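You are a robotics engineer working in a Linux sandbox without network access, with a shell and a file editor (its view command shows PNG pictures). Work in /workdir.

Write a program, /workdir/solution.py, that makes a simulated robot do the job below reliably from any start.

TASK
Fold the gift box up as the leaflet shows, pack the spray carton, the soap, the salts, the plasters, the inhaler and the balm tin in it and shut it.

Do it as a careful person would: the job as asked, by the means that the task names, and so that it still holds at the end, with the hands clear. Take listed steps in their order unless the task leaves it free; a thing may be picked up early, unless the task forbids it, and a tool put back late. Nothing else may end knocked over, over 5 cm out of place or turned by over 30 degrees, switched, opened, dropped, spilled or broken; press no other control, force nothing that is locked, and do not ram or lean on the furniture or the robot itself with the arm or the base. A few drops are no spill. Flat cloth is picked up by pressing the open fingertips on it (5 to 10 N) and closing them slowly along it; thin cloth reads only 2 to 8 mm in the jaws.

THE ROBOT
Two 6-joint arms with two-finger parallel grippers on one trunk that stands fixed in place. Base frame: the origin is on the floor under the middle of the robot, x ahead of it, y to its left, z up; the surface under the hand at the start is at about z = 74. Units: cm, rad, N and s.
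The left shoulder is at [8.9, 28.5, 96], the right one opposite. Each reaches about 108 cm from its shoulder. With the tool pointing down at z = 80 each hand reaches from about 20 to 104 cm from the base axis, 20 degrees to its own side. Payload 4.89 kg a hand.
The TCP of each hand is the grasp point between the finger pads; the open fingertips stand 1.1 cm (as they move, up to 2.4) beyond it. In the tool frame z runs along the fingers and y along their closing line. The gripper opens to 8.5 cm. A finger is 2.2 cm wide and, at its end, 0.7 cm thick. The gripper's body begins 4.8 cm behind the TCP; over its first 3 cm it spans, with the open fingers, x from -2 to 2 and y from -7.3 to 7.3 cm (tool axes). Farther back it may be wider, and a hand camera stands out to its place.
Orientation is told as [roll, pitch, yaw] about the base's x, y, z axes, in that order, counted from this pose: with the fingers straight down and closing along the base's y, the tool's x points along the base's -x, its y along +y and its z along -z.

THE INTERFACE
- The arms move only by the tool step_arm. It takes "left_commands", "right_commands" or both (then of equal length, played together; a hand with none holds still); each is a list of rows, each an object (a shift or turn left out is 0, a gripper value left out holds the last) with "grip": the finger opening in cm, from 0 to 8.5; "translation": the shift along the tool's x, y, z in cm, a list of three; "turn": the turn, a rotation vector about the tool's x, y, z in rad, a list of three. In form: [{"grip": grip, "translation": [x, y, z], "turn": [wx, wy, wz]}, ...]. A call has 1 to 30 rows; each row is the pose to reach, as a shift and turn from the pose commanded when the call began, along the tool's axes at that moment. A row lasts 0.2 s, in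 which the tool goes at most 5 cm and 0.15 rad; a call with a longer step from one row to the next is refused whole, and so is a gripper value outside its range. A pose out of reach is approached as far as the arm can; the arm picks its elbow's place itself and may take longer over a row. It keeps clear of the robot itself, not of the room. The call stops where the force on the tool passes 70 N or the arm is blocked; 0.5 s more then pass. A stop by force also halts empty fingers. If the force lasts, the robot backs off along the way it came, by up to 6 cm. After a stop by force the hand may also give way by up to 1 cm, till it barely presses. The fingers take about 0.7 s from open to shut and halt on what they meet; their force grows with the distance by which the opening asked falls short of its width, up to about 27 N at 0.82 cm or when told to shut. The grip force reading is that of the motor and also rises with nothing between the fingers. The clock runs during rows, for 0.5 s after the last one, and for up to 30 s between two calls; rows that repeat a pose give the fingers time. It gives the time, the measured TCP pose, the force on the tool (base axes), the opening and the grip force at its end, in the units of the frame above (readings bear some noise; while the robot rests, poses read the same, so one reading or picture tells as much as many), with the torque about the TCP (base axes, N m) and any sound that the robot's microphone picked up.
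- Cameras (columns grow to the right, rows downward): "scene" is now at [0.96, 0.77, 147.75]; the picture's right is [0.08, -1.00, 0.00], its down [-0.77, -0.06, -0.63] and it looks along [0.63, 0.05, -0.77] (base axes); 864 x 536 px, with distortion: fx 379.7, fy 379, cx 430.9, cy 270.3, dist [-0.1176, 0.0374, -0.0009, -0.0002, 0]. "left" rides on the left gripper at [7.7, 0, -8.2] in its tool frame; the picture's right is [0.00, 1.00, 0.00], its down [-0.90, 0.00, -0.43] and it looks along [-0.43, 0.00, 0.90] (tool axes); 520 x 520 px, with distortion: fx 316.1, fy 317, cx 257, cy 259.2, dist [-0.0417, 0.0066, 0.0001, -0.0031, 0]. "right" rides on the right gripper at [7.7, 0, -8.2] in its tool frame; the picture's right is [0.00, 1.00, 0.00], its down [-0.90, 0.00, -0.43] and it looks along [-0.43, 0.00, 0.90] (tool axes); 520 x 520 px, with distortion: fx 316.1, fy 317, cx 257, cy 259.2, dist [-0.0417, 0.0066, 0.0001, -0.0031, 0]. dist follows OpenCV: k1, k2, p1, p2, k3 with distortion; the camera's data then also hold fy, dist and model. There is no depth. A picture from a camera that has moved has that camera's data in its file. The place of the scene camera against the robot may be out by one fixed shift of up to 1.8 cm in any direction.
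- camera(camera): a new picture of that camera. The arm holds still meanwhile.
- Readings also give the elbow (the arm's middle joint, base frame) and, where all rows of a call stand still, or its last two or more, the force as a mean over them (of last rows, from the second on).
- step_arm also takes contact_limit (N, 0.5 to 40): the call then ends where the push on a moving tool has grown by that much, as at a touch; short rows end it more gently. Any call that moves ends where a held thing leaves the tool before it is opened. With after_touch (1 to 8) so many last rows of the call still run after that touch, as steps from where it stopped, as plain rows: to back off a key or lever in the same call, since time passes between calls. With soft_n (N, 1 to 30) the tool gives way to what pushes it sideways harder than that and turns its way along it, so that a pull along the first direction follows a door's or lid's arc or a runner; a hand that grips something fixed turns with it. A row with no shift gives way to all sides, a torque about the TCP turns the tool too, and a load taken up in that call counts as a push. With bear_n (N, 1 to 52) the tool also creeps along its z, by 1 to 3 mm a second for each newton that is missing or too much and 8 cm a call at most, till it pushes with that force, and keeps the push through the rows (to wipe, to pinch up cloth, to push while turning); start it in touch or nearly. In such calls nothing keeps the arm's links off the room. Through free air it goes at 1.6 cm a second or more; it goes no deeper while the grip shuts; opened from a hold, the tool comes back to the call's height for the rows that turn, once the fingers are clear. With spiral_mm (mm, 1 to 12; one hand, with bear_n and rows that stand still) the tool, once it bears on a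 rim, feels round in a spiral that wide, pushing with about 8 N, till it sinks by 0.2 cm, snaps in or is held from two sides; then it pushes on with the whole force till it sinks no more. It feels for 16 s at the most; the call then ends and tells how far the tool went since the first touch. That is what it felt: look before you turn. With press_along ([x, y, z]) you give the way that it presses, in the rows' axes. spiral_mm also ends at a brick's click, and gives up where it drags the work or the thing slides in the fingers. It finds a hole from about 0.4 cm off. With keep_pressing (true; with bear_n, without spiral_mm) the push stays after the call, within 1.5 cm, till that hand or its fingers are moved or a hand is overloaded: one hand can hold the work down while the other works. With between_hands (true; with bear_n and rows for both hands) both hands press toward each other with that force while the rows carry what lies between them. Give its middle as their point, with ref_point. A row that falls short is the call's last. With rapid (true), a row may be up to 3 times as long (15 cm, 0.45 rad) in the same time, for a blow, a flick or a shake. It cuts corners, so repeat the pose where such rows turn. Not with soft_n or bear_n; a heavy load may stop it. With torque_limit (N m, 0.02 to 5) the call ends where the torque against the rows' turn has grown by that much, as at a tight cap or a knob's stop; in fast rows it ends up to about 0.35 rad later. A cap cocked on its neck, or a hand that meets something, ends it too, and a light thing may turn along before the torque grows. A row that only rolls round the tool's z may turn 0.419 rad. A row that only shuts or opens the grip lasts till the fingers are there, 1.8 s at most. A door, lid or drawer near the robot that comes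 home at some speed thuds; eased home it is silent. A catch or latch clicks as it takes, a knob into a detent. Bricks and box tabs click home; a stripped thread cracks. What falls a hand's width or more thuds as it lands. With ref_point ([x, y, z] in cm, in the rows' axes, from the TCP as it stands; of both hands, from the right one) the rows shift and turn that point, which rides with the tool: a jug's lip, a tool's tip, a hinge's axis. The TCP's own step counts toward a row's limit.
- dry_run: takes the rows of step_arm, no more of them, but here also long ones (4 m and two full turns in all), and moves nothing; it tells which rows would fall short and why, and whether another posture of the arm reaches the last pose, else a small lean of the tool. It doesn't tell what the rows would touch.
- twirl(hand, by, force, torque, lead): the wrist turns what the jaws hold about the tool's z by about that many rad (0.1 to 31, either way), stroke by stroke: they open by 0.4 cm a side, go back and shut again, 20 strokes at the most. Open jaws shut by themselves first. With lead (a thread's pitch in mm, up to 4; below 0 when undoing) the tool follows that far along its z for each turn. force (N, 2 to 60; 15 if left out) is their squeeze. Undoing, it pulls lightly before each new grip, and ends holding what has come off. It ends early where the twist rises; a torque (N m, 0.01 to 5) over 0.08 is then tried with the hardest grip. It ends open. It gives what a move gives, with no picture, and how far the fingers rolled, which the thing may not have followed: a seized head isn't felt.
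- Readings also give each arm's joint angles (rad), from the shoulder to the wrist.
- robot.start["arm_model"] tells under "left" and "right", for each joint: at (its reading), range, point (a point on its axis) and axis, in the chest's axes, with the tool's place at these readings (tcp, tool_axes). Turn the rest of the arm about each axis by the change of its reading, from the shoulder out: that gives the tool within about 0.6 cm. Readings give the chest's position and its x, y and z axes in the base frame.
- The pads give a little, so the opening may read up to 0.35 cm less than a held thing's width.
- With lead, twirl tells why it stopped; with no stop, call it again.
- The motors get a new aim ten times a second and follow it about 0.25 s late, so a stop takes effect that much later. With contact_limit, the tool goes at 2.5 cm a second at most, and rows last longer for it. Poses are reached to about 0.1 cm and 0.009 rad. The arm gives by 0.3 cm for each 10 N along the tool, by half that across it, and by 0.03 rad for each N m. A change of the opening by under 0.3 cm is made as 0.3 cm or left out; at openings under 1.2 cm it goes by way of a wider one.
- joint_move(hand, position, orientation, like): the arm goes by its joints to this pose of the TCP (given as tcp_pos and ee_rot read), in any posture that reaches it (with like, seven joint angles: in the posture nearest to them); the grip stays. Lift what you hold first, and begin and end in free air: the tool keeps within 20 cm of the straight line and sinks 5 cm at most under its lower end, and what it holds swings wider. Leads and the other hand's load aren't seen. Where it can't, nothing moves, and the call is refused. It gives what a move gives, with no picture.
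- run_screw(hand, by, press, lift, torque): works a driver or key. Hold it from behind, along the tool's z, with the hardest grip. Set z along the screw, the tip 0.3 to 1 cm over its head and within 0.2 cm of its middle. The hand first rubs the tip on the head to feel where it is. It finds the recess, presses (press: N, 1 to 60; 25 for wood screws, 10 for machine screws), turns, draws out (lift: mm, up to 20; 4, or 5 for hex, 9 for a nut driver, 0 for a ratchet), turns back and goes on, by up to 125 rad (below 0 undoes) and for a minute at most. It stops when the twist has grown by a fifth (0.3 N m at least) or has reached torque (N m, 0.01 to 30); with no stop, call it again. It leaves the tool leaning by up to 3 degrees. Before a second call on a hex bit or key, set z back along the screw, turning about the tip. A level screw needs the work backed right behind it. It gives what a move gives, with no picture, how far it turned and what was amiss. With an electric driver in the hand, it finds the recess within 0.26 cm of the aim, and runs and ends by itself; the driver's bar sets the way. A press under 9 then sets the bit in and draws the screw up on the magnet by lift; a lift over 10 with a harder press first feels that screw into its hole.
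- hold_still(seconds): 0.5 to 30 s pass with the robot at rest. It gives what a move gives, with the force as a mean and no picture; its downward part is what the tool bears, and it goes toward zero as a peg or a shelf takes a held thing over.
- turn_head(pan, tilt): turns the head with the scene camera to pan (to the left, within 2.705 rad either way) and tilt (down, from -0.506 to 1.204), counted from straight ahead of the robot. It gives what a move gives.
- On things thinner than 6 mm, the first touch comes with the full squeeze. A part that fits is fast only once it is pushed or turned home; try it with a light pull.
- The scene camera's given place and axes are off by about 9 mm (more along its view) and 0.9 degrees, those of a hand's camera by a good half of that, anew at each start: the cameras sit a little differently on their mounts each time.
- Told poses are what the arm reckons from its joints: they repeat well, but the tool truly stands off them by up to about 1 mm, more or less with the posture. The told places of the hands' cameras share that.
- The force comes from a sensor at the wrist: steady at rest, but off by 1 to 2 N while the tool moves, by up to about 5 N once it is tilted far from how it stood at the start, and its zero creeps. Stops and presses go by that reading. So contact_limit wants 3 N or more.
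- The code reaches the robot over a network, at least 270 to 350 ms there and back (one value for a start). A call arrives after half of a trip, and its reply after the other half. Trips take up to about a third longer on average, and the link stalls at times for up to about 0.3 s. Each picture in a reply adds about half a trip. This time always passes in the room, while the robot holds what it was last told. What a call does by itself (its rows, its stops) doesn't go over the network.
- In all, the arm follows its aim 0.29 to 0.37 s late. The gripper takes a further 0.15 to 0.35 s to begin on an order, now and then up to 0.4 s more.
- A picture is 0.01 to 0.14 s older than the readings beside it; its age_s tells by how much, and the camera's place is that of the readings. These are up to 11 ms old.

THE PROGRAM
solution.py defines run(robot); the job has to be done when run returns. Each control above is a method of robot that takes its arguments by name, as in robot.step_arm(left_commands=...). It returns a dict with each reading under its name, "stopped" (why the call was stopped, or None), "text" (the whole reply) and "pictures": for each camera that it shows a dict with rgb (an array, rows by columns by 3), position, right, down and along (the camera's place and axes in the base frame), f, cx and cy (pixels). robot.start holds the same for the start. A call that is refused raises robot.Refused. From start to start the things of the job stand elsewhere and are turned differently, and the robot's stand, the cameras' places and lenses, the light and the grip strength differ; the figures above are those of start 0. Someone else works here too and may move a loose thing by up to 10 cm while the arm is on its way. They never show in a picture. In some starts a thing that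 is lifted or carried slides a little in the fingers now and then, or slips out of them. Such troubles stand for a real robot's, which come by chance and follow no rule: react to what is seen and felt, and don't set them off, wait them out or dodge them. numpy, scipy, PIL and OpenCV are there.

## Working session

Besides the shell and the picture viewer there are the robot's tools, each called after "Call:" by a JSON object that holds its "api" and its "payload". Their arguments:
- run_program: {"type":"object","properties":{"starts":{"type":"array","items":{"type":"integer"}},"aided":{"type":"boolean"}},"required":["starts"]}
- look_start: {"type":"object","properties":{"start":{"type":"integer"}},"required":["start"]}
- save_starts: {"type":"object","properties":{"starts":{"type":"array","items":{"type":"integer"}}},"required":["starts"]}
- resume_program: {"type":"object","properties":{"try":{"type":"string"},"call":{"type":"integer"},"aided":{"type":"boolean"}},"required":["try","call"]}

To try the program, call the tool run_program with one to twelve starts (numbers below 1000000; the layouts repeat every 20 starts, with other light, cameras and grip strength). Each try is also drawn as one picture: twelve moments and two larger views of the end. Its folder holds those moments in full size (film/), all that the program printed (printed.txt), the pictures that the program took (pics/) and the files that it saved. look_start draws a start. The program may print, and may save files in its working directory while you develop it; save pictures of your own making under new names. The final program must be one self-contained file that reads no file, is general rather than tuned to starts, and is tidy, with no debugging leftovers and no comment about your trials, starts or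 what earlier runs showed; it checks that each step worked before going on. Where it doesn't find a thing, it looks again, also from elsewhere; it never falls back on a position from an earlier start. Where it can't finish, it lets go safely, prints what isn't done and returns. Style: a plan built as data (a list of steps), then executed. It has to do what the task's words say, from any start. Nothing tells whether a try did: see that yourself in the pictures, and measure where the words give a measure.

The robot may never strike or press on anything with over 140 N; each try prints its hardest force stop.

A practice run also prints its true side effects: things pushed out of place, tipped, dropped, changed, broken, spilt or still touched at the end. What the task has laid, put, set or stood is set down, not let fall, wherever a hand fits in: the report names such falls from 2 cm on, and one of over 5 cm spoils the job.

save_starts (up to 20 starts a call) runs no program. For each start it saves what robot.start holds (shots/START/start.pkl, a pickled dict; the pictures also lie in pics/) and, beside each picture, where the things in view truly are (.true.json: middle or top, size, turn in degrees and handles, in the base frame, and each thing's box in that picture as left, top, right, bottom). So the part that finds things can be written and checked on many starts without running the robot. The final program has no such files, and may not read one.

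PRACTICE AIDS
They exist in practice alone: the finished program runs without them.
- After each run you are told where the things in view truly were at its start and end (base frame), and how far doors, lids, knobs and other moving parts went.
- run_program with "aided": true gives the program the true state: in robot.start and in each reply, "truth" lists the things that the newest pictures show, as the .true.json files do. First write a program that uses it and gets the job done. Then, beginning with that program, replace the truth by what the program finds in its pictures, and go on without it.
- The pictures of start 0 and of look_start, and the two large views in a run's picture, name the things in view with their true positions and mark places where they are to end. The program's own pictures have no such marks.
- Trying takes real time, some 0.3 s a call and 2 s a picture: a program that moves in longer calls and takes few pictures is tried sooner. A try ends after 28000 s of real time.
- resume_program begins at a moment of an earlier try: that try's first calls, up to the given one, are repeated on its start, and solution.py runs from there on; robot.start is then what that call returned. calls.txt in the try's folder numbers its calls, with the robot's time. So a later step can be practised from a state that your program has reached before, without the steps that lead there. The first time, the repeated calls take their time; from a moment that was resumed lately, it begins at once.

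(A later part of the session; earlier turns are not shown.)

```bash
cd /workdir/dev; cat src/c_things.py src/d_site.py src/e_arms.py
```

```text
# ---------------------------------------------------------------- the things to pack

@dataclass(frozen=True)
class Kind:
    size: tuple
    colour: object
    is_round: bool = False


KINDS = {
    'spray carton': Kind((8.2, 3.3, 3.3), lambda v: (v.red < -0.1) & (v.blue > np.where(v.light > 0.2, 0.42, 0.59))),
    'soap': Kind((5.5, 3.6, 2.0), lambda v: v.white),
    'salts': Kind((4.5, 3.2, 2.2), lambda v: (v.red > -0.05) & (v.red < v.blue) & (v.blue > 0.2) & (v.blue < 0.53)),
    'plasters': Kind((6.0, 3.4, 1.7), lambda v: (v.red < 0.12) & (v.red > -0.3) & (v.blue < -0.35)),
    'inhaler': Kind((7.2, 2.2, 2.2), lambda v: (v.red > 0.15) & (v.blue < -0.2)),
    'balm tin': Kind((3.7, 3.7, 1.8), lambda v: (v.red > 0.36) & (v.blue > -0.1) & (v.blue < 0.34), True),
}


@dataclass
class Thing:
    """A thing as it rests: yaw is the way of its length, size its length, width and height."""
    name: str
    x: float
    y: float
    yaw: float
    floor: float
    size: tuple
    score: float = 0.0

    def middle(self):
        return vec(self.x, self.y, self.floor + self.size[2] / 2)

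    def distance(self, other):
        return math.hypot(self.x - other.x, self.y - other.y)

    def corners(self):
        return solid(self.name, self.size) @ turn(UP, self.yaw).T + self.middle()

    def blocks(self, points):
        local = (points - self.middle()) @ turn(UP, self.yaw)
        return bool(np.any(np.all(abs(local[:, :2]) < np.divide(self.size[:2], 2), 1)
                           & (local[:, 2] < self.size[2] / 2 + 0.4)))

    def top(self):
        """Points that cover its top face."""
        a, b = np.meshgrid(*[np.linspace(-s / 2, s / 2, int(s / 0.2) + 2) for s in self.size[:2]])
        points = np.column_stack([a.ravel(), b.ravel(), np.full(a.size, self.size[2] / 2)])
        if KINDS[self.name].is_round:
            points = points[np.hypot(points[:, 0], points[:, 1]) < self.size[0] / 2 + 0.1]
        return points @ turn(UP, self.yaw).T + self.middle()


def solid(name, size):
    """Corner points of a thing about its middle."""
    if KINDS[name].is_round:
        ring = [(cos(a), sin(a)) for a in range(0, 360, 15)]
        if size[0] == size[1]:
            return np.array([(a, b, c) for a, b in ring for c in (-1, 1)]) * size / 2
        return np.array([(a, c, b) for a, b in ring for c in (-1, 1)]) * size / 2
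    return np.array([(a, b, c) for a in (-1, 1) for b in (-1, 1) for c in (-1, 1)]) * size / 2


def resting_sizes(name):
    """The sizes that a thing shows lying flat and lying on its narrow side."""
    a, b, c = KINDS[name].size
    return list(dict.fromkeys([(a, b, c), (a, c, b)]))


def blobs(view, name, scale, near=None):
    """Outlines of the patches that have a thing's colour and about its area, at scale pixels a cm."""
    colour = KINDS[name].colour(view)
    kernel = cv2.getStructuringElement(cv2.MORPH_ELLIPSE, (int(scale * 0.25) * 2 + 1,) * 2)
    a, b, c = KINDS[name].size
    for mask in (colour, colour | view.glare, ~(view.wood | view.card)):
        closed = cv2.morphologyEx(mask.astype(np.uint8), cv2.MORPH_CLOSE, kernel)
        closed = cv2.morphologyEx(closed, cv2.MORPH_OPEN, np.ones((3, 3), np.uint8))
        for contour in cv2.findContours(closed, cv2.RETR_LIST, cv2.CHAIN_APPROX_NONE)[0]:
            hull = cv2.convexHull(contour)
            area = cv2.contourArea(hull)
            if not 0.2 * b * c < area / scale ** 2 < 4 * a * b or area < 25:
                continue
            if near is not None and np.linalg.norm(hull[:, 0].mean(0) - near[0]) > near[1] * scale:
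                continue
            left, top, width, height = cv2.boundingRect(hull)
            if colour[top:top + height, left:left + width].sum() < 0.2 * area:
                continue
            ring = np.vstack([hull[:, 0], hull[:1, 0]]).astype(float)
            run = np.concatenate([[0], np.cumsum(np.linalg.norm(np.diff(ring, axis=0), axis=1))])
            stops = np.linspace(0, run[-1], 60, endpoint=False)
            yield np.column_stack([np.interp(stops, run, ring[:, 0]), np.interp(stops, run, ring[:, 1])])


def outside_by(outline, corners):
    """How far each outline point lies outside the hull of the corners, in pixels."""
    hull = corners[cv2.convexHull(corners.astype(np.float32), returnPoints=False)[:, 0]]
    sides = np.roll(hull, -1, 0) - hull
    normals = sides[:, ::-1] * (1, -1) / (np.linalg.norm(sides, axis=1, keepdims=True) + 1e-9)
    return np.max(outline @ normals.T - np.sum(hull * normals, 1), 1)


def fit_outline(view, outline, corners_at, start, sigma):
    """Fit a solid's pose to an outline; gives the pose and the share of the outline and area that agree."""
    scale = view.focal[0] / np.linalg.norm(corners_at(start).mean(0) - view.pose()[0])
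    noise = math.hypot(0.7, 0.06 * scale)
    values = start
    for slack in (3 * noise, noise):
        def residuals(x):
            gaps = outside_by(outline, view.project(corners_at(x)))
            return (gaps - np.clip(gaps.mean(), -1.3, 0.7)) / slack
        values = robust_fit(residuals, values, start, sigma, 5)
    agree = np.mean(1 / (1 + (residuals(values) / 1.8) ** 4))
    areas = [cv2.contourArea(cv2.convexHull(p.astype(np.float32))) for p in (outline, view.project(corners_at(values)))]
    return values, agree * min(1.0, 1.2 * min(areas) / max(areas))


def spot_thing(view, name, floor, near=None, sizes=None):
    """Matches of a thing in a view, the best first; with near = (point, radius), only those about there."""
    eye, axes = view.pose()
    aim = near[0] if near else view.on_level(eye + axes[:, 2], floor)
    scale = view.focal[0] / np.linalg.norm(aim - eye)
    matches = []
    for outline in blobs(view, name, scale, near and (view.project(aim), near[1])):
        middle = outline.mean(0)
        beside = outline + (outline - middle) / np.linalg.norm(outline - middle, axis=1, keepdims=True) * 0.7 * scale
        on_table = view.sample(view.wood | view.card | view.mat, beside[None]).mean()
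        if on_table < 0.3 or not view.shows(outline, 2).all():
            continue
        for size in sizes or [KINDS[name].size]:
            plan = view.on_level(eye + view.rays(outline), floor + 0.7 * size[2])[:, :2]
            (x, y), (a, b), yaw = cv2.minAreaRect(plan.astype(np.float32))
            if not 0.5 * size[0] < max(a, b) < 3 * size[0]:
                continue
            yaw += 0 if a > b else 90
            for first in (yaw, yaw + 90) if max(a, b) < 1.5 * min(a, b) else (yaw,):
                pose, score = fit_outline(view, outline, lambda p: Thing(name, *p, floor, size).corners(),
                                          vec(x, y, first), vec(1, 1, 20))
                score *= min(1.0, 0.6 + 0.45 * on_table) * (1.0 if size == KINDS[name].size else 0.92)
                matches.append(Thing(name, *pose, floor, size, score))
    distinct = []
    for thing in sorted(matches, key=lambda match: -match.score):
        if all(thing.distance(other) > 3 for other in distinct):
            distinct.append(thing)
    return distinct


# ---------------------------------------------------------------- room on the table

def hand_points(pose, opening, margin):
    """Points on the undersides of the fingers, knuckles, palm, camera and wrist, grown sideways by margin."""
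    half = opening / 2
    slabs = [(0.0, -1.1, 1.1, half + 1.3), (2.6, -1.9, 1.9, half + 1.6), (3.3, -1.9, 1.9, half + 2.3),
             (4.2, -1.9, 1.9, half + 3.1), (5.6, -1.9, 1.9, 5.0 + 0.55 * half), (7.0, -3.8, 3.8, 3.8),
             (10.0, 0.0, 9.8, 2.8), (20.0, -6.0, 6.0, 6.0)]
    parts = []
    for level, back, front, side in slabs:
        pitch = 0.4 if level < 5 else 0.9
        x, y = np.meshgrid(*[np.linspace(a - margin, b + margin, int((b - a + 2 * margin) / pitch) + 2)
                             for a, b in ((back, front), (-side, side))])
        parts.append(np.column_stack([x.ravel(), y.ravel(), np.full(x.size, tip_reach(opening) - level)]))
    return np.vstack(parts) @ pose[1].T + pose[0]


class Site:
    """Where the pictures have shown bare table. What is not bare counts as something standing there."""

    def __init__(self, box, overview):
        self.table = box.table
        self.grid = grid = Grid((15, -90), (115, 90), 0.35, box.table)
        self.middle = vec(box.x, box.y)
        lit = overview.wood & (overview.light > -0.4) | overview.card
        top = grid.joined(grid.opened(overview.sample(lit, overview.project(grid.points)) > 0.5, 3), self.middle)
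        x, y = grid.points[..., 0], grid.points[..., 1]
        columns = top.any(0) & (abs(y[0] - box.y) < 45)
        edge_x, edge_y = x[top.argmax(0), 0][columns], y[0][columns]
        line = robust_fit(lambda p: p[0] + p[1] * edge_y - edge_x, (np.median(edge_x), 0),
                          vec(np.median(edge_x), 0), vec(5, 0.1), 8)
        self.behind_edge = x - line[0] - line[1] * y
        self.wood = grid.distance_to(grid.paint(box.faces())) < 0.8
        self.mat = np.zeros(grid.shape, bool)
        self.visited = np.zeros(grid.shape, bool)

    def add(self, view):
        pixels = view.project(self.grid.points)
        plain = view.wood & (view.red > -0.1) & (view.blue < 0.11) & (view.light > -0.65)
        self.wood |= self.grid.opened(view.sample(plain, pixels) > 0.5, 1.5)
        self.mat |= self.grid.opened(view.sample(view.mat, pixels) > 0.5, 2.2)

    def explain(self, thing):
        """What has hidden the table here was one of the things to pack."""
        self.visited[self.grid.cells(thing.top())] = True

    def fixtures(self):
        """Heights of the rest: wide things rise like a leaning leaflet, narrow ones are as tall as bottles."""
        grid = self.grid
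        bare = grid.joined(self.wood | (grid.distance_to(self.mat) < 2.8) | (self.behind_edge < 2.5), self.middle)
        hidden = grid.opened(~bare, 1.5)
        wide = hidden & (grid.distance_to(grid.opened(hidden, 11)) < 1.2)
        narrow = grid.opened(hidden & ~wide & (grid.distance_to(self.visited) > 1.4), 1.2)
        return np.where(wide, np.minimum(1 + 2.1 * grid.distance_to(~wide), 27.0), narrow * 7.3)


class Relief:
    """The height of everything on the table."""

    def __init__(self, site, things=(), box=None):
        self.grid = site.grid
        self.heights = site.table + site.fixtures()
        for points in [thing.top() for thing in things] + ([box.surface() + UP * CARD / 2] if box else []):
            np.maximum.at(self.heights, self.grid.cells(points), points[:, 2])

    def rise(self, points):
        """How far the points would have to rise to be clear."""
        return float(np.max(self.heights[self.grid.cells(points)] - points[:, 2]))

    def margin(self, pose, opening, margins=(1.2, 0.8, 0.5, 0.25, 0.0)):
        """The room that a hand has all round at this pose; negative if it has none."""
        return next((m for m in margins if self.rise(hand_points(pose, opening, m)) < 0), -1.0)


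# ---------------------------------------------------------------- the arms

def spaced(start, poses, step):
    """The way from start through the poses, cut into steps that fit in one row each."""
    way = []
    for (a, a_axes), (b, b_axes) in zip([start] + poses, poses):
        twist = Rotation.from_matrix(a_axes.T @ b_axes).as_rotvec()
        count = math.ceil(max(np.linalg.norm(b - a) / step, np.linalg.norm(twist) / 0.1, 1e-6))
        way += [(a + (b - a) * share, a_axes @ Rotation.from_rotvec(twist * share).as_matrix())
                for share in np.arange(1, count + 1) / count]
    return way


class Arms:
    """Leads the hands through poses, each a place of the TCP and the tool's axes in the base frame."""

    def __init__(self, robot):
        self.robot, self.reading = robot, dict(robot.start)
        self.aim = {hand: self.pose(hand) for hand in HANDS}
        self.carrying = False
        self.clicks = 0

    def call(self, control, **arguments):
        try:
            reply = getattr(self.robot, control)(**arguments)
        except self.robot.Refused as refusal:
            raise Trouble(f'refused: {refusal}') from refusal
        self.reading.update(reply)
        self.clicks += sum(line.count('click') for line in reply['text'].splitlines() if line.startswith('heard'))
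        return reply

    def pose(self, hand):
        turned = Rotation.from_euler('xyz', self.reading[hand + '_ee_rot']).as_matrix()
        return vec(*self.reading[hand + '_tcp_pos']), turned @ upright(0)

    def force(self, hand):
        return vec(*self.reading[hand + '_force'])

    def opening(self, hand):
        return self.reading[hand + '_grip_width']

    def tip(self, hand):
        place, axes = self.pose(hand)
        return place + axes[:, 2] * tip_reach(self.opening(hand))

    def rows(self, hand, poses, grip):
        place, axes = self.aim[hand]
        return [{'translation': ((to - place) @ axes).tolist(),
                 'turn': Rotation.from_matrix(axes.T @ to_axes).as_rotvec().tolist(),
                 **({} if grip is None else {'grip': float(grip)})} for to, to_axes in poses]

    def play(self, ways, step=4.0, grip=None, touch=None):
        """Lead the hands along their ways together. With touch (N), tells whether they stopped at one."""
        options = {'contact_limit': touch} if touch else {}
        for _ in range(20):
            ways = {hand: spaced(self.aim[hand], list(way), step) for hand, way in ways.items()}
            count = max(map(len, ways.values()))
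            ways = {hand: way + way[-1:] * (count - len(way)) for hand, way in ways.items()}
            commands = {hand + '_commands': self.rows(hand, way[:30], grip) for hand, way in ways.items()}
            stop = self.call('step_arm', **commands, **options)['stopped']
            self.aim.update({hand: self.pose(hand) if stop else way[:30][-1] for hand, way in ways.items()})
            if not stop:
                done = 30
            elif 'held thing' in stop:
                if self.carrying:
                    raise Slipped('it has slipped out of the fingers')
                done = int(re.search(r'row (\d+)', stop).group(1)) - 1
            elif touch:
                return True
            else:
                raise Trouble(stop)
            if done >= count:
                return False
            ways = {hand: way[done:] for hand, way in ways.items()}
        raise Trouble('the hand does not get on')

    def go(self, hand, *poses, **options):
        return self.play({hand: poses}, **options)

    def shift(self, hand, *shifts, **options):
        return self.go(hand, *[shifted(self.aim[hand], shift) for shift in shifts], **options)

    def grip(self, hand, opening):
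        self.call('step_arm', **{hand + '_commands': [{'grip': float(opening)}]})
        return self.opening(hand)

    def wait(self, seconds):
        self.call('hold_still', seconds=seconds)

    def settle(self, hand):
        """In free air, take the measured pose as the one that later moves count from."""
        self.wait(0.5)
        self.aim[hand] = self.pose(hand)

    def press(self, hand, force):
        """Press down, and keep pressing until the hand is next moved."""
        down = (-UP @ self.aim[hand][1]).tolist()
        self.call('step_arm', **{hand + '_commands': [{}] * 5}, bear_n=force, keep_pressing=True, press_along=down)
        self.aim[hand] = self.pose(hand)
        return self.force(hand)[2]
```

```bash
cd /workdir/dev; cat src/f_job.py src/g_carry.py
```

```text
# ---------------------------------------------------------------- looking and getting about

class Job:
    """The arms, and all that is known about the table, the box and the things."""

    def __init__(self, robot):
        self.arms = Arms(robot)
        self.cameras = {'scene': Camera(1.5, 1.2), 'left': Camera(0.6, 0.6), 'right': Camera(0.6, 0.6)}
        self.box = self.site = self.load = None
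        self.things = {}
        self.packed = set()
        self.holds = {}

    @property
    def lid_hand(self):
        return 'left' if self.box.lid_side > 0 else 'right'

    @property
    def front_hand(self):
        return other_hand(self.lid_hand)

    def relief(self, without=None):
        return Relief(self.site, [thing for name, thing in self.things.items() if name != without], self.box)

    def look(self, camera):
        view = View(self.arms.call('camera', camera=camera)['pictures'][camera], self.cameras[camera])
        if camera in HANDS and camera not in self.holds:
            self.arms.aim[camera] = self.arms.pose(camera)
        if self.site:
            self.site.add(view)
        return view

    def route(self, hand, goal, opening, relief, load=()):
        """A way to the goal that keeps the hand, and the load's points (tool axes), over the relief."""
        start = self.arms.aim[hand]
        wide_turn = abs(yaw_of(goal[1]) - yaw_of(start[1])) > 150
        halfway = [((start[0] + goal[0]) / 2, upright(0))] if wide_turn else []
        way = [start] + spaced(start, halfway + [goal], 3.0)
        rises = []
        for place, axes in way:
            points = np.vstack([hand_points((place, axes), opening, 1.8), np.reshape(load, (-1, 3)) @ axes.T + place])
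            rises.append(max(0.0, relief.rise(points) + 1.5))
        apart = np.maximum(abs(np.subtract.outer(range(len(way)), range(len(way)))) - 1, 0)
        rises = np.max(np.array(rises) - 2.5 * apart, 1)
        return [shifted(pose, UP * rise) for pose, rise in zip(way, rises)]

    def travel(self, hand, goal, opening=0.0):
        """Take an empty hand over everything in the way, and down to the goal."""
        self.let_up(hand)
        way = self.route(hand, goal, max(opening, self.arms.opening(hand)), self.relief())
        self.arms.go(hand, *way, goal, goal, grip=opening)
        if np.linalg.norm(self.arms.pose(hand)[0] - goal[0]) > 2:
            self.arms.settle(hand)
            raise Trouble(f'the {hand} hand does not reach its goal')

    def over(self, pose, opening=0.0):
        """The pose, raised as far as a hand needs to be clear there."""
        return shifted(pose, UP * max(0.0, self.relief().rise(hand_points(pose, opening, 1.8)) + 1.5))

    def rise(self, hand, height=12.0):
        self.arms.shift(hand, UP * max(0.0, self.box.table + height - self.arms.tip(hand)[2]))

    def let_up(self, hand):
        if self.holds.pop(hand, None) is not None:
            self.rise(hand)
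            self.arms.settle(hand)

    def park(self, hand):
        """Out of the other hand's way."""
        side = 1 if hand == 'left' else -1
        goal = pose_at(vec(self.box.x - 6, self.box.y + side * 34, self.box.table + 22), upright(0))
        if np.linalg.norm(self.arms.aim[hand][0] - goal[0]) > 8:
            self.travel(hand, self.over(goal))

    def follow_box(self, view):
        """Update the box's place from a view; tells whether the view bears that place out."""
        slack = {name: 3.0 for name, angle in self.box.angles.items() if angle}
        for guess in (lambda: self.box, lambda: search_box([self.box], view, 3)):
            box, edges = track_box(guess(), view, (0.9, 0.45, 0.2), slack)
            if edges.found >= 15 and edges.support() > 0.7:
                self.box = replace(box, angles=self.box.angles)
                return True
        return False

    def refind_box(self):
        """Search the head's picture for a box that has been moved."""
        view = self.look('scene')
        guesses = [replace(self.box, yaw=self.box.yaw + yaw) for yaw in range(-40, 41, 4)]
        self.box = track_box(search_box(guesses, view, 14), view, (2.0, 1.2, 0.8))[0]

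    def inspect(self, hand, tip, x=(-1, 0, 0), opening=0.0):
        """Look at the box with the fingertips at tip, and update its place."""
        for _ in range(3):
            self.travel(hand, self.over(self.box.tool(tip, x=x, opening=opening), opening), opening)
            view = self.look(hand)
            if self.follow_box(view):
                return view
            self.refind_box()
        raise Trouble('the box is not where or as it should be')

    def measure(self, hand, name, angles, tip, x=(-1, 0, 0)):
        """Look how far a crease is folded."""
        self.travel(hand, self.over(self.box.tool(tip, x=x)))
        view = self.look(hand)
        for _ in range(2):
            self.box = self.box.folded({name: scan_crease(self.box, view, name, angles)[0]})
            self.follow_box(view)
        return self.box.angles[name]

    def is_holding(self, hand, tip):
        return hand in self.holds and np.linalg.norm(self.holds[hand] - self.box.point(tip)) < 1.5

    def hold(self, hand, tip, force, x=(-1, 0, 0)):
        """Press the box to the table with the fingertips at tip, leaning away from the other hand."""
        if self.is_holding(hand, tip):
            return
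        self.park(other_hand(hand))
        self.inspect(hand, (2, tip[1], 16))
        lean = -1 if hand == self.lid_hand else 1
        goal = self.box.tool(tip, (0, lean * sin(30), -cos(30)), x)
        self.travel(hand, shifted(goal, UP * 0.9))
        self.holds[hand] = self.box.point(tip)
        if self.arms.press(hand, force) < force / 2 or abs(self.arms.pose(hand)[0][2] - goal[0][2]) > 0.9:
            raise Trouble('the holding hand does not bear on the box')

    def note_things(self, view, least=0.8):
        """Update the loose things that a hand's view shows well; gives their names."""
        seen = set()
        for name in KINDS.keys() - self.packed:
            for thing in spot_thing(view, name, self.box.table, sizes=resting_sizes(name))[:1]:
                if thing.score > least:
                    self.things[name] = thing
                    self.site.explain(thing)
                    seen.add(name)
        return seen


def other_hand(hand):
    return HANDS[1 - HANDS.index(hand)]


def find_blank(job):
    """The blank's rough place from the head's camera, which turns to look for it if need be."""
    guesses = [Box(60, 0, yaw, side, NOMINAL_TABLE, {}) for yaw in range(-60, 61, 4) for side in (1, -1)]
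    for pan in (None, 0.0, 0.35, -0.35):
        if pan is not None:
            job.arms.call('turn_head', pan=pan, tilt=0.9)
        view = job.look('scene')
        box, edges = track_box(search_box(guesses, view, 28), view, (2.5, 1.5, 0.8, 0.4), cameras=[view.camera])
        if edges.found > 80 and edges.support() > 0.8:
            return box, edges
    raise Trouble('the blank is not to be seen')


def view_blank(job):
    """Both hands look at the flat blank from several sides; gives the edges matched in each view."""
    arms, matches = job.arms, []
    spots = {job.front_hand: -7, job.lid_hand: 21}
    for u, height, yaw in ((0, 29, 0), (1, 13, 70), (-3, 13, -60), (3, 20, 0)):
        goals = {hand: pose_at(job.box.point((u, v, height)), upright(job.box.yaw + yaw)) for hand, v in spots.items()}
        arms.play({hand: [goal] * 3 for hand, goal in goals.items()}, grip=0)
        for hand in HANDS:
            view = job.look(hand)
            box, edges = track_box(search_box([job.box], view, 6), view, (1.8, 1.0, 0.5, 0.25), cameras=[view.camera])
            matches.append(edges)
            if edges.found > 40 and edges.support() > 0.8:
                job.box = box
    return matches


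def survey(job):
    """Find the blank, learn from it how the cameras really sit, and map the table round it."""
    arms, job.site = job.arms, None
    job.box, overview = find_blank(job)
    matches = view_blank(job)
    views = [edges.view for edges in matches]
    hand = job.front_hand
    arms.go(hand, job.box.tool((0, -3, 3.5)))
    if not arms.go(hand, job.box.tool((0, -3, -3)), step=0.25, touch=4):
        raise Trouble('the fingers do not find the table')
    job.box = replace(job.box, table=arms.tip(hand)[2] - CARD)
    job.rise(hand, 20)
    cameras = [job.cameras[hand] for hand in HANDS]
    for reach in (0.3, 0.2, 0.2):
        job.box = fit_box(job.box, matches, {}, cameras=cameras)
        matches = [Edges(job.box, view, reach) for view in views]
    if min(edges.support() for edges in matches) < 0.75:
        raise Trouble('the views of the blank do not agree')
    head, placed = job.cameras['scene'], job.box.placements()
    head.mount = robust_fit(lambda mount: overview.errors(placed, mount), head.mount, np.zeros(6), head.slack, 12)
    if Edges(job.box, overview.view, 0.4).support() < 0.75 or max(abs(head.mount / head.slack)) > 4:
        raise Trouble('the blank has moved meanwhile')
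    job.site = Site(job.box, overview.view)
    for view in views + [overview.view]:
        job.site.add(view)
    for view in (overview.view, job.look('scene')):
        for name in KINDS:
            for thing in spot_thing(view, name, job.box.table)[:1]:
                if thing.score > max(0.6, job.things[name].score if name in job.things else 0):
                    job.things[name] = thing
    for view in views:
        job.note_things(view)


# ---------------------------------------------------------------- picking and placing

ACROSS, BY_ENDS = 0, 90


@dataclass
class Grasp:
    """How a hand takes a thing: ACROSS its width or BY_ENDS."""
    way: int
    width: float
    opening: float
    pose: tuple
    margin: float


@dataclass
class Load:
    """A thing in a hand: how far its middle is along the tool's x and z, and how far it has tipped."""
    hand: str
    thing: Thing
    grasp: Grasp
    seat: np.ndarray

    def corners(self, seat=None):
        x, z, pitch = self.seat if seat is None else seat
        shape = solid(self.thing.name, self.thing.size) @ turn(UP, self.grasp.way).T
        return shape @ turn((0, 1, 0), pitch).T + (x, 0, z)

    def pose(self, point, yaw):
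        """The tool's pose that brings the thing's underside to a point."""
        axes = upright(yaw)
        return point - axes @ (self.seat[0], 0, self.corners()[:, 2].max()), axes


def nearer_hand(job, thing):
    return 'left' if thing.y > job.box.y else 'right'


def places_to_look(job, name):
    """Where a thing was last seen, then what looks like it from the head, then the table round the box."""
    if name in job.things:
        yield job.things[name].middle()
    for hand in HANDS:
        job.park(hand)
    for thing in spot_thing(job.look('scene'), name, job.box.table, sizes=resting_sizes(name))[:3]:
        if thing.score > 0.4:
            yield thing.middle()
    for side in (1, -1):
        for x, y in ((-4, 10), (-12, 32), (6, 32), (22, 32)):
            yield vec(job.box.x + x, job.box.y + side * y, job.box.table)


def find_thing(job, name):
    """See a thing from close by; gives the hand that looked at it."""
    for place in places_to_look(job, name):
        hand = 'left' if place[1] > job.box.y else 'right'
        job.park(other_hand(hand))
        for yaw, back, height in ((0, 2, 17), (35 if hand == 'right' else -35, -3, 15)):
            tip = vec(place[0] + back * cos(yaw), place[1] + back * sin(yaw), job.box.table + height)
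            job.travel(hand, job.over(pose_at(tip, upright(yaw), 6.0), 6.0), 6.0)
            if name in job.note_things(job.look(hand)):
                return hand
    job.things.pop(name, None)
    raise Trouble(f'the {name} is not to be seen')


def best_grasp(job, thing, ways):
    """The roomiest grasp of those that close in one of the given ways."""
    relief, options = job.relief(without=thing.name), []
    length, width, height = thing.size
    tip = vec(thing.x, thing.y, thing.floor + max(0.6, height - (1.1 if height < 3 else 0.95)))
    for way in ways:
        span = width if way == ACROSS else length
        yaws = range(-90, 91, 15) if length == width else wrap(thing.yaw + way, 180) + vec(-180, 0, 180)
        for yaw in [yaw for yaw in yaws if abs(yaw) <= 125 and span < 7.5]:
            pose = pose_at(tip, upright(yaw), span)
            for opening in (min(span + 2.0, 8.5), span + 1.0):
                margin = relief.margin(pose, opening)
                merit = min(margin, 0.8) + 0.2 * (opening - span) - 0.001 * abs(yaw) - 0.01 * span
                options.append((merit, Grasp(way, span, opening, pose, margin)))
    return max(options, key=lambda option: option[0])[1]


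def check_load(job, load):
    if abs(job.arms.opening(load.hand) - load.grasp.width + 0.15) > 0.45:
        raise Slipped(f'the {load.thing.name} is not in the fingers')


def pick_up(job, hand, name, ways):
    """Take a thing that has just been found, looking once more from right above it."""
    arms = job.arms
    for _ in range(4):
        thing = job.things[name]
        grasp = best_grasp(job, thing, ways)
        job.travel(hand, job.over(shifted(grasp.pose, UP * 7), grasp.opening), grasp.opening)
        matches = spot_thing(job.look(hand), name, thing.floor, (thing.middle(), 12), [thing.size])
        if not matches or matches[0].score < 0.6:
            raise Trouble(f'the {name} is no longer where it was seen')
        job.things[name] = matches[0]
        job.site.explain(matches[0])
        if matches[0].distance(thing) < 1.2:
            break
    thing = job.things[name]
    grasp = best_grasp(job, thing, ways)
    if grasp.margin < 0:
        raise Trouble(f'there is no room for the fingers round the {name}')
    job.travel(hand, shifted(grasp.pose, UP * 3), grasp.opening)
    if arms.go(hand, grasp.pose, step=0.5, touch=6):
        raise Trouble(f'the fingers meet something above the {name}')
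    arms.grip(hand, grasp.width - 0.95)
    load = Load(hand, thing, grasp, vec(0, grasp.pose[0][2] - thing.middle()[2], 0))
    if abs(arms.opening(hand) - grasp.width + 0.15) > 0.45:
        arms.grip(hand, grasp.opening)
        raise Trouble(f'the fingers have not closed on the {name}')
    job.load, arms.carrying = load, True
    arms.shift(hand, UP * 3, step=1.0)
    check_load(job, load)
    return load


def carry(job, load, point, yaw):
    """Bring the load over a point, low but clear of everything, and see how it now sits in the fingers."""
    arms, hand, name = job.arms, load.hand, load.thing.name
    underside = np.vstack([load.corners() + (dx, dy, 0) for dx in (-1.5, 0, 1.5) for dy in (-1.5, 0, 1.5)])
    way = job.route(hand, load.pose(point, yaw), load.grasp.width, job.relief(without=name), underside)
    try:
        arms.go(hand, *way, way[-1], way[-1], step=3.0)
    finally:
        place = arms.tip(hand)
        job.things[name] = replace(load.thing, x=place[0], y=place[1])
    view = job.look(hand)
    check_load(job, load)
    place, axes = arms.pose(hand)
    middle = place + axes @ (load.seat[0], 0, load.seat[1])
    scale = view.focal[0] / np.linalg.norm(middle - view.pose()[0])
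    fits = [fit_outline(view, outline, lambda seat: load.corners(seat) @ axes.T + place, load.seat, vec(0.6, 0.3, 8))
            for outline in blobs(view, name, scale, (view.project(middle), 3))]
    seat, score = max(fits, key=lambda fit: fit[1], default=(load.seat, 0))
    if score > 0.5:
        load.seat = seat
    return view


def set_down(job, load, point, yaw, spare):
    """Lower the load until it stands, and let go; tells whether it came down as far as the point."""
    arms, hand, pose = job.arms, load.hand, load.pose(point, yaw)
    start = arms.aim[hand]
    arms.go(hand, (vec(*pose[0][:2], start[0][2]), pose[1]), step=1.0)
    touched = arms.go(hand, shifted(pose, -UP * 0.9), step=0.4, touch=4)
    check_load(job, load)
    if touched and arms.pose(hand)[0][2] > pose[0][2] + 1.0:
        arms.go(hand, start, step=1.5)
        return False
    job.load, arms.carrying = None, False
    arms.grip(hand, min(load.grasp.width + spare, 8.5))
    job.things[load.thing.name] = replace(load.thing, x=point[0], y=point[1], yaw=yaw + load.grasp.way, floor=point[2])
    arms.shift(hand, UP * 2.5, UP * 8, step=1.5)
    return True


def free_spot(job, thing):
    """A place on the table near a thing, with room for the fingers and well away from the box."""
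    site, grid = job.site, job.site.grid
    table = grid.joined(site.wood | (grid.distance_to(site.visited) < 1.4), site.middle) & (site.behind_edge > 0)
    room = grid.distance_to(~table | (job.relief(without=thing.name).heights > site.table + 0.1))
    room = np.minimum(room, grid.distance_to(grid.paint(replace(job.box, angles={}).faces())) - 5)
    merit = np.minimum(room, thing.size[0] / 2 + 5) - 0.05 * np.linalg.norm(grid.points - thing.middle(), axis=2)
    merit[(grid.points[..., 0] > 88) | (abs(grid.points[..., 1]) > 60)] = -np.inf
    return grid.points[np.unravel_index(merit.argmax(), merit.shape)]


def lay_aside(job, load):
    """Set the load down on a free part of the table."""
    spot = free_spot(job, load.thing)
    carry(job, load, spot + UP * 3, 0)
    if not set_down(job, load, spot, 0, 2.0):
        raise Trouble(f'the {load.thing.name} does not come down on the table')
    job.site.explain(job.things[load.thing.name])


def move_aside(job, name, neighbours_too=True):
    """Move a thing to where there is room, after the neighbour that leaves none for the fingers."""
    hand = find_thing(job, name)
    thing = job.things[name]
    if neighbours_too and best_grasp(job, thing, (ACROSS, BY_ENDS)).margin < 0.25:
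        near = [other for other in job.things.values() if 0 < other.distance(thing) < 10]
        if near:
            move_aside(job, min(near, key=thing.distance).name, False)
            hand = find_thing(job, name)
    lay_aside(job, pick_up(job, hand, name, (ACROSS, BY_ENDS)))


def clear_away(job, points):
    """Move aside the things that reach to the points; tells whether there were any."""
    names = [name for name, thing in job.things.items() if name not in job.packed and thing.blocks(points)]
    for name in names:
        move_aside(job, name)
    return bool(names)


def pack(job, name, spot, lengthwise, way):
    """Put a thing at its spot in the box; lengthwise is the way of its length from the box's u."""
    hand = find_thing(job, name)
    if best_grasp(job, job.things[name], (way,)).margin < 0.25:
        move_aside(job, name)
        hand = find_thing(job, name)
    load = pick_up(job, hand, name, (way,))
    twist = job.box.lid_side * ((lengthwise + way) % 180)
    for _ in range(3):
        view = carry(job, load, job.box.point((*spot, 7.0)), job.box.yaw + twist)
        if abs(load.seat[0]) > 0.9 or abs(load.seat[2]) > 12:
            raise Trouble(f'the {name} has slid in the fingers')
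        if not job.follow_box(view):
            job.refind_box()
        elif set_down(job, load, job.box.point((*spot, CARD)), job.box.yaw + twist, 0.7):
            job.packed.add(name)
            return
    raise Trouble(f'the {name} does not go down into its place')
```

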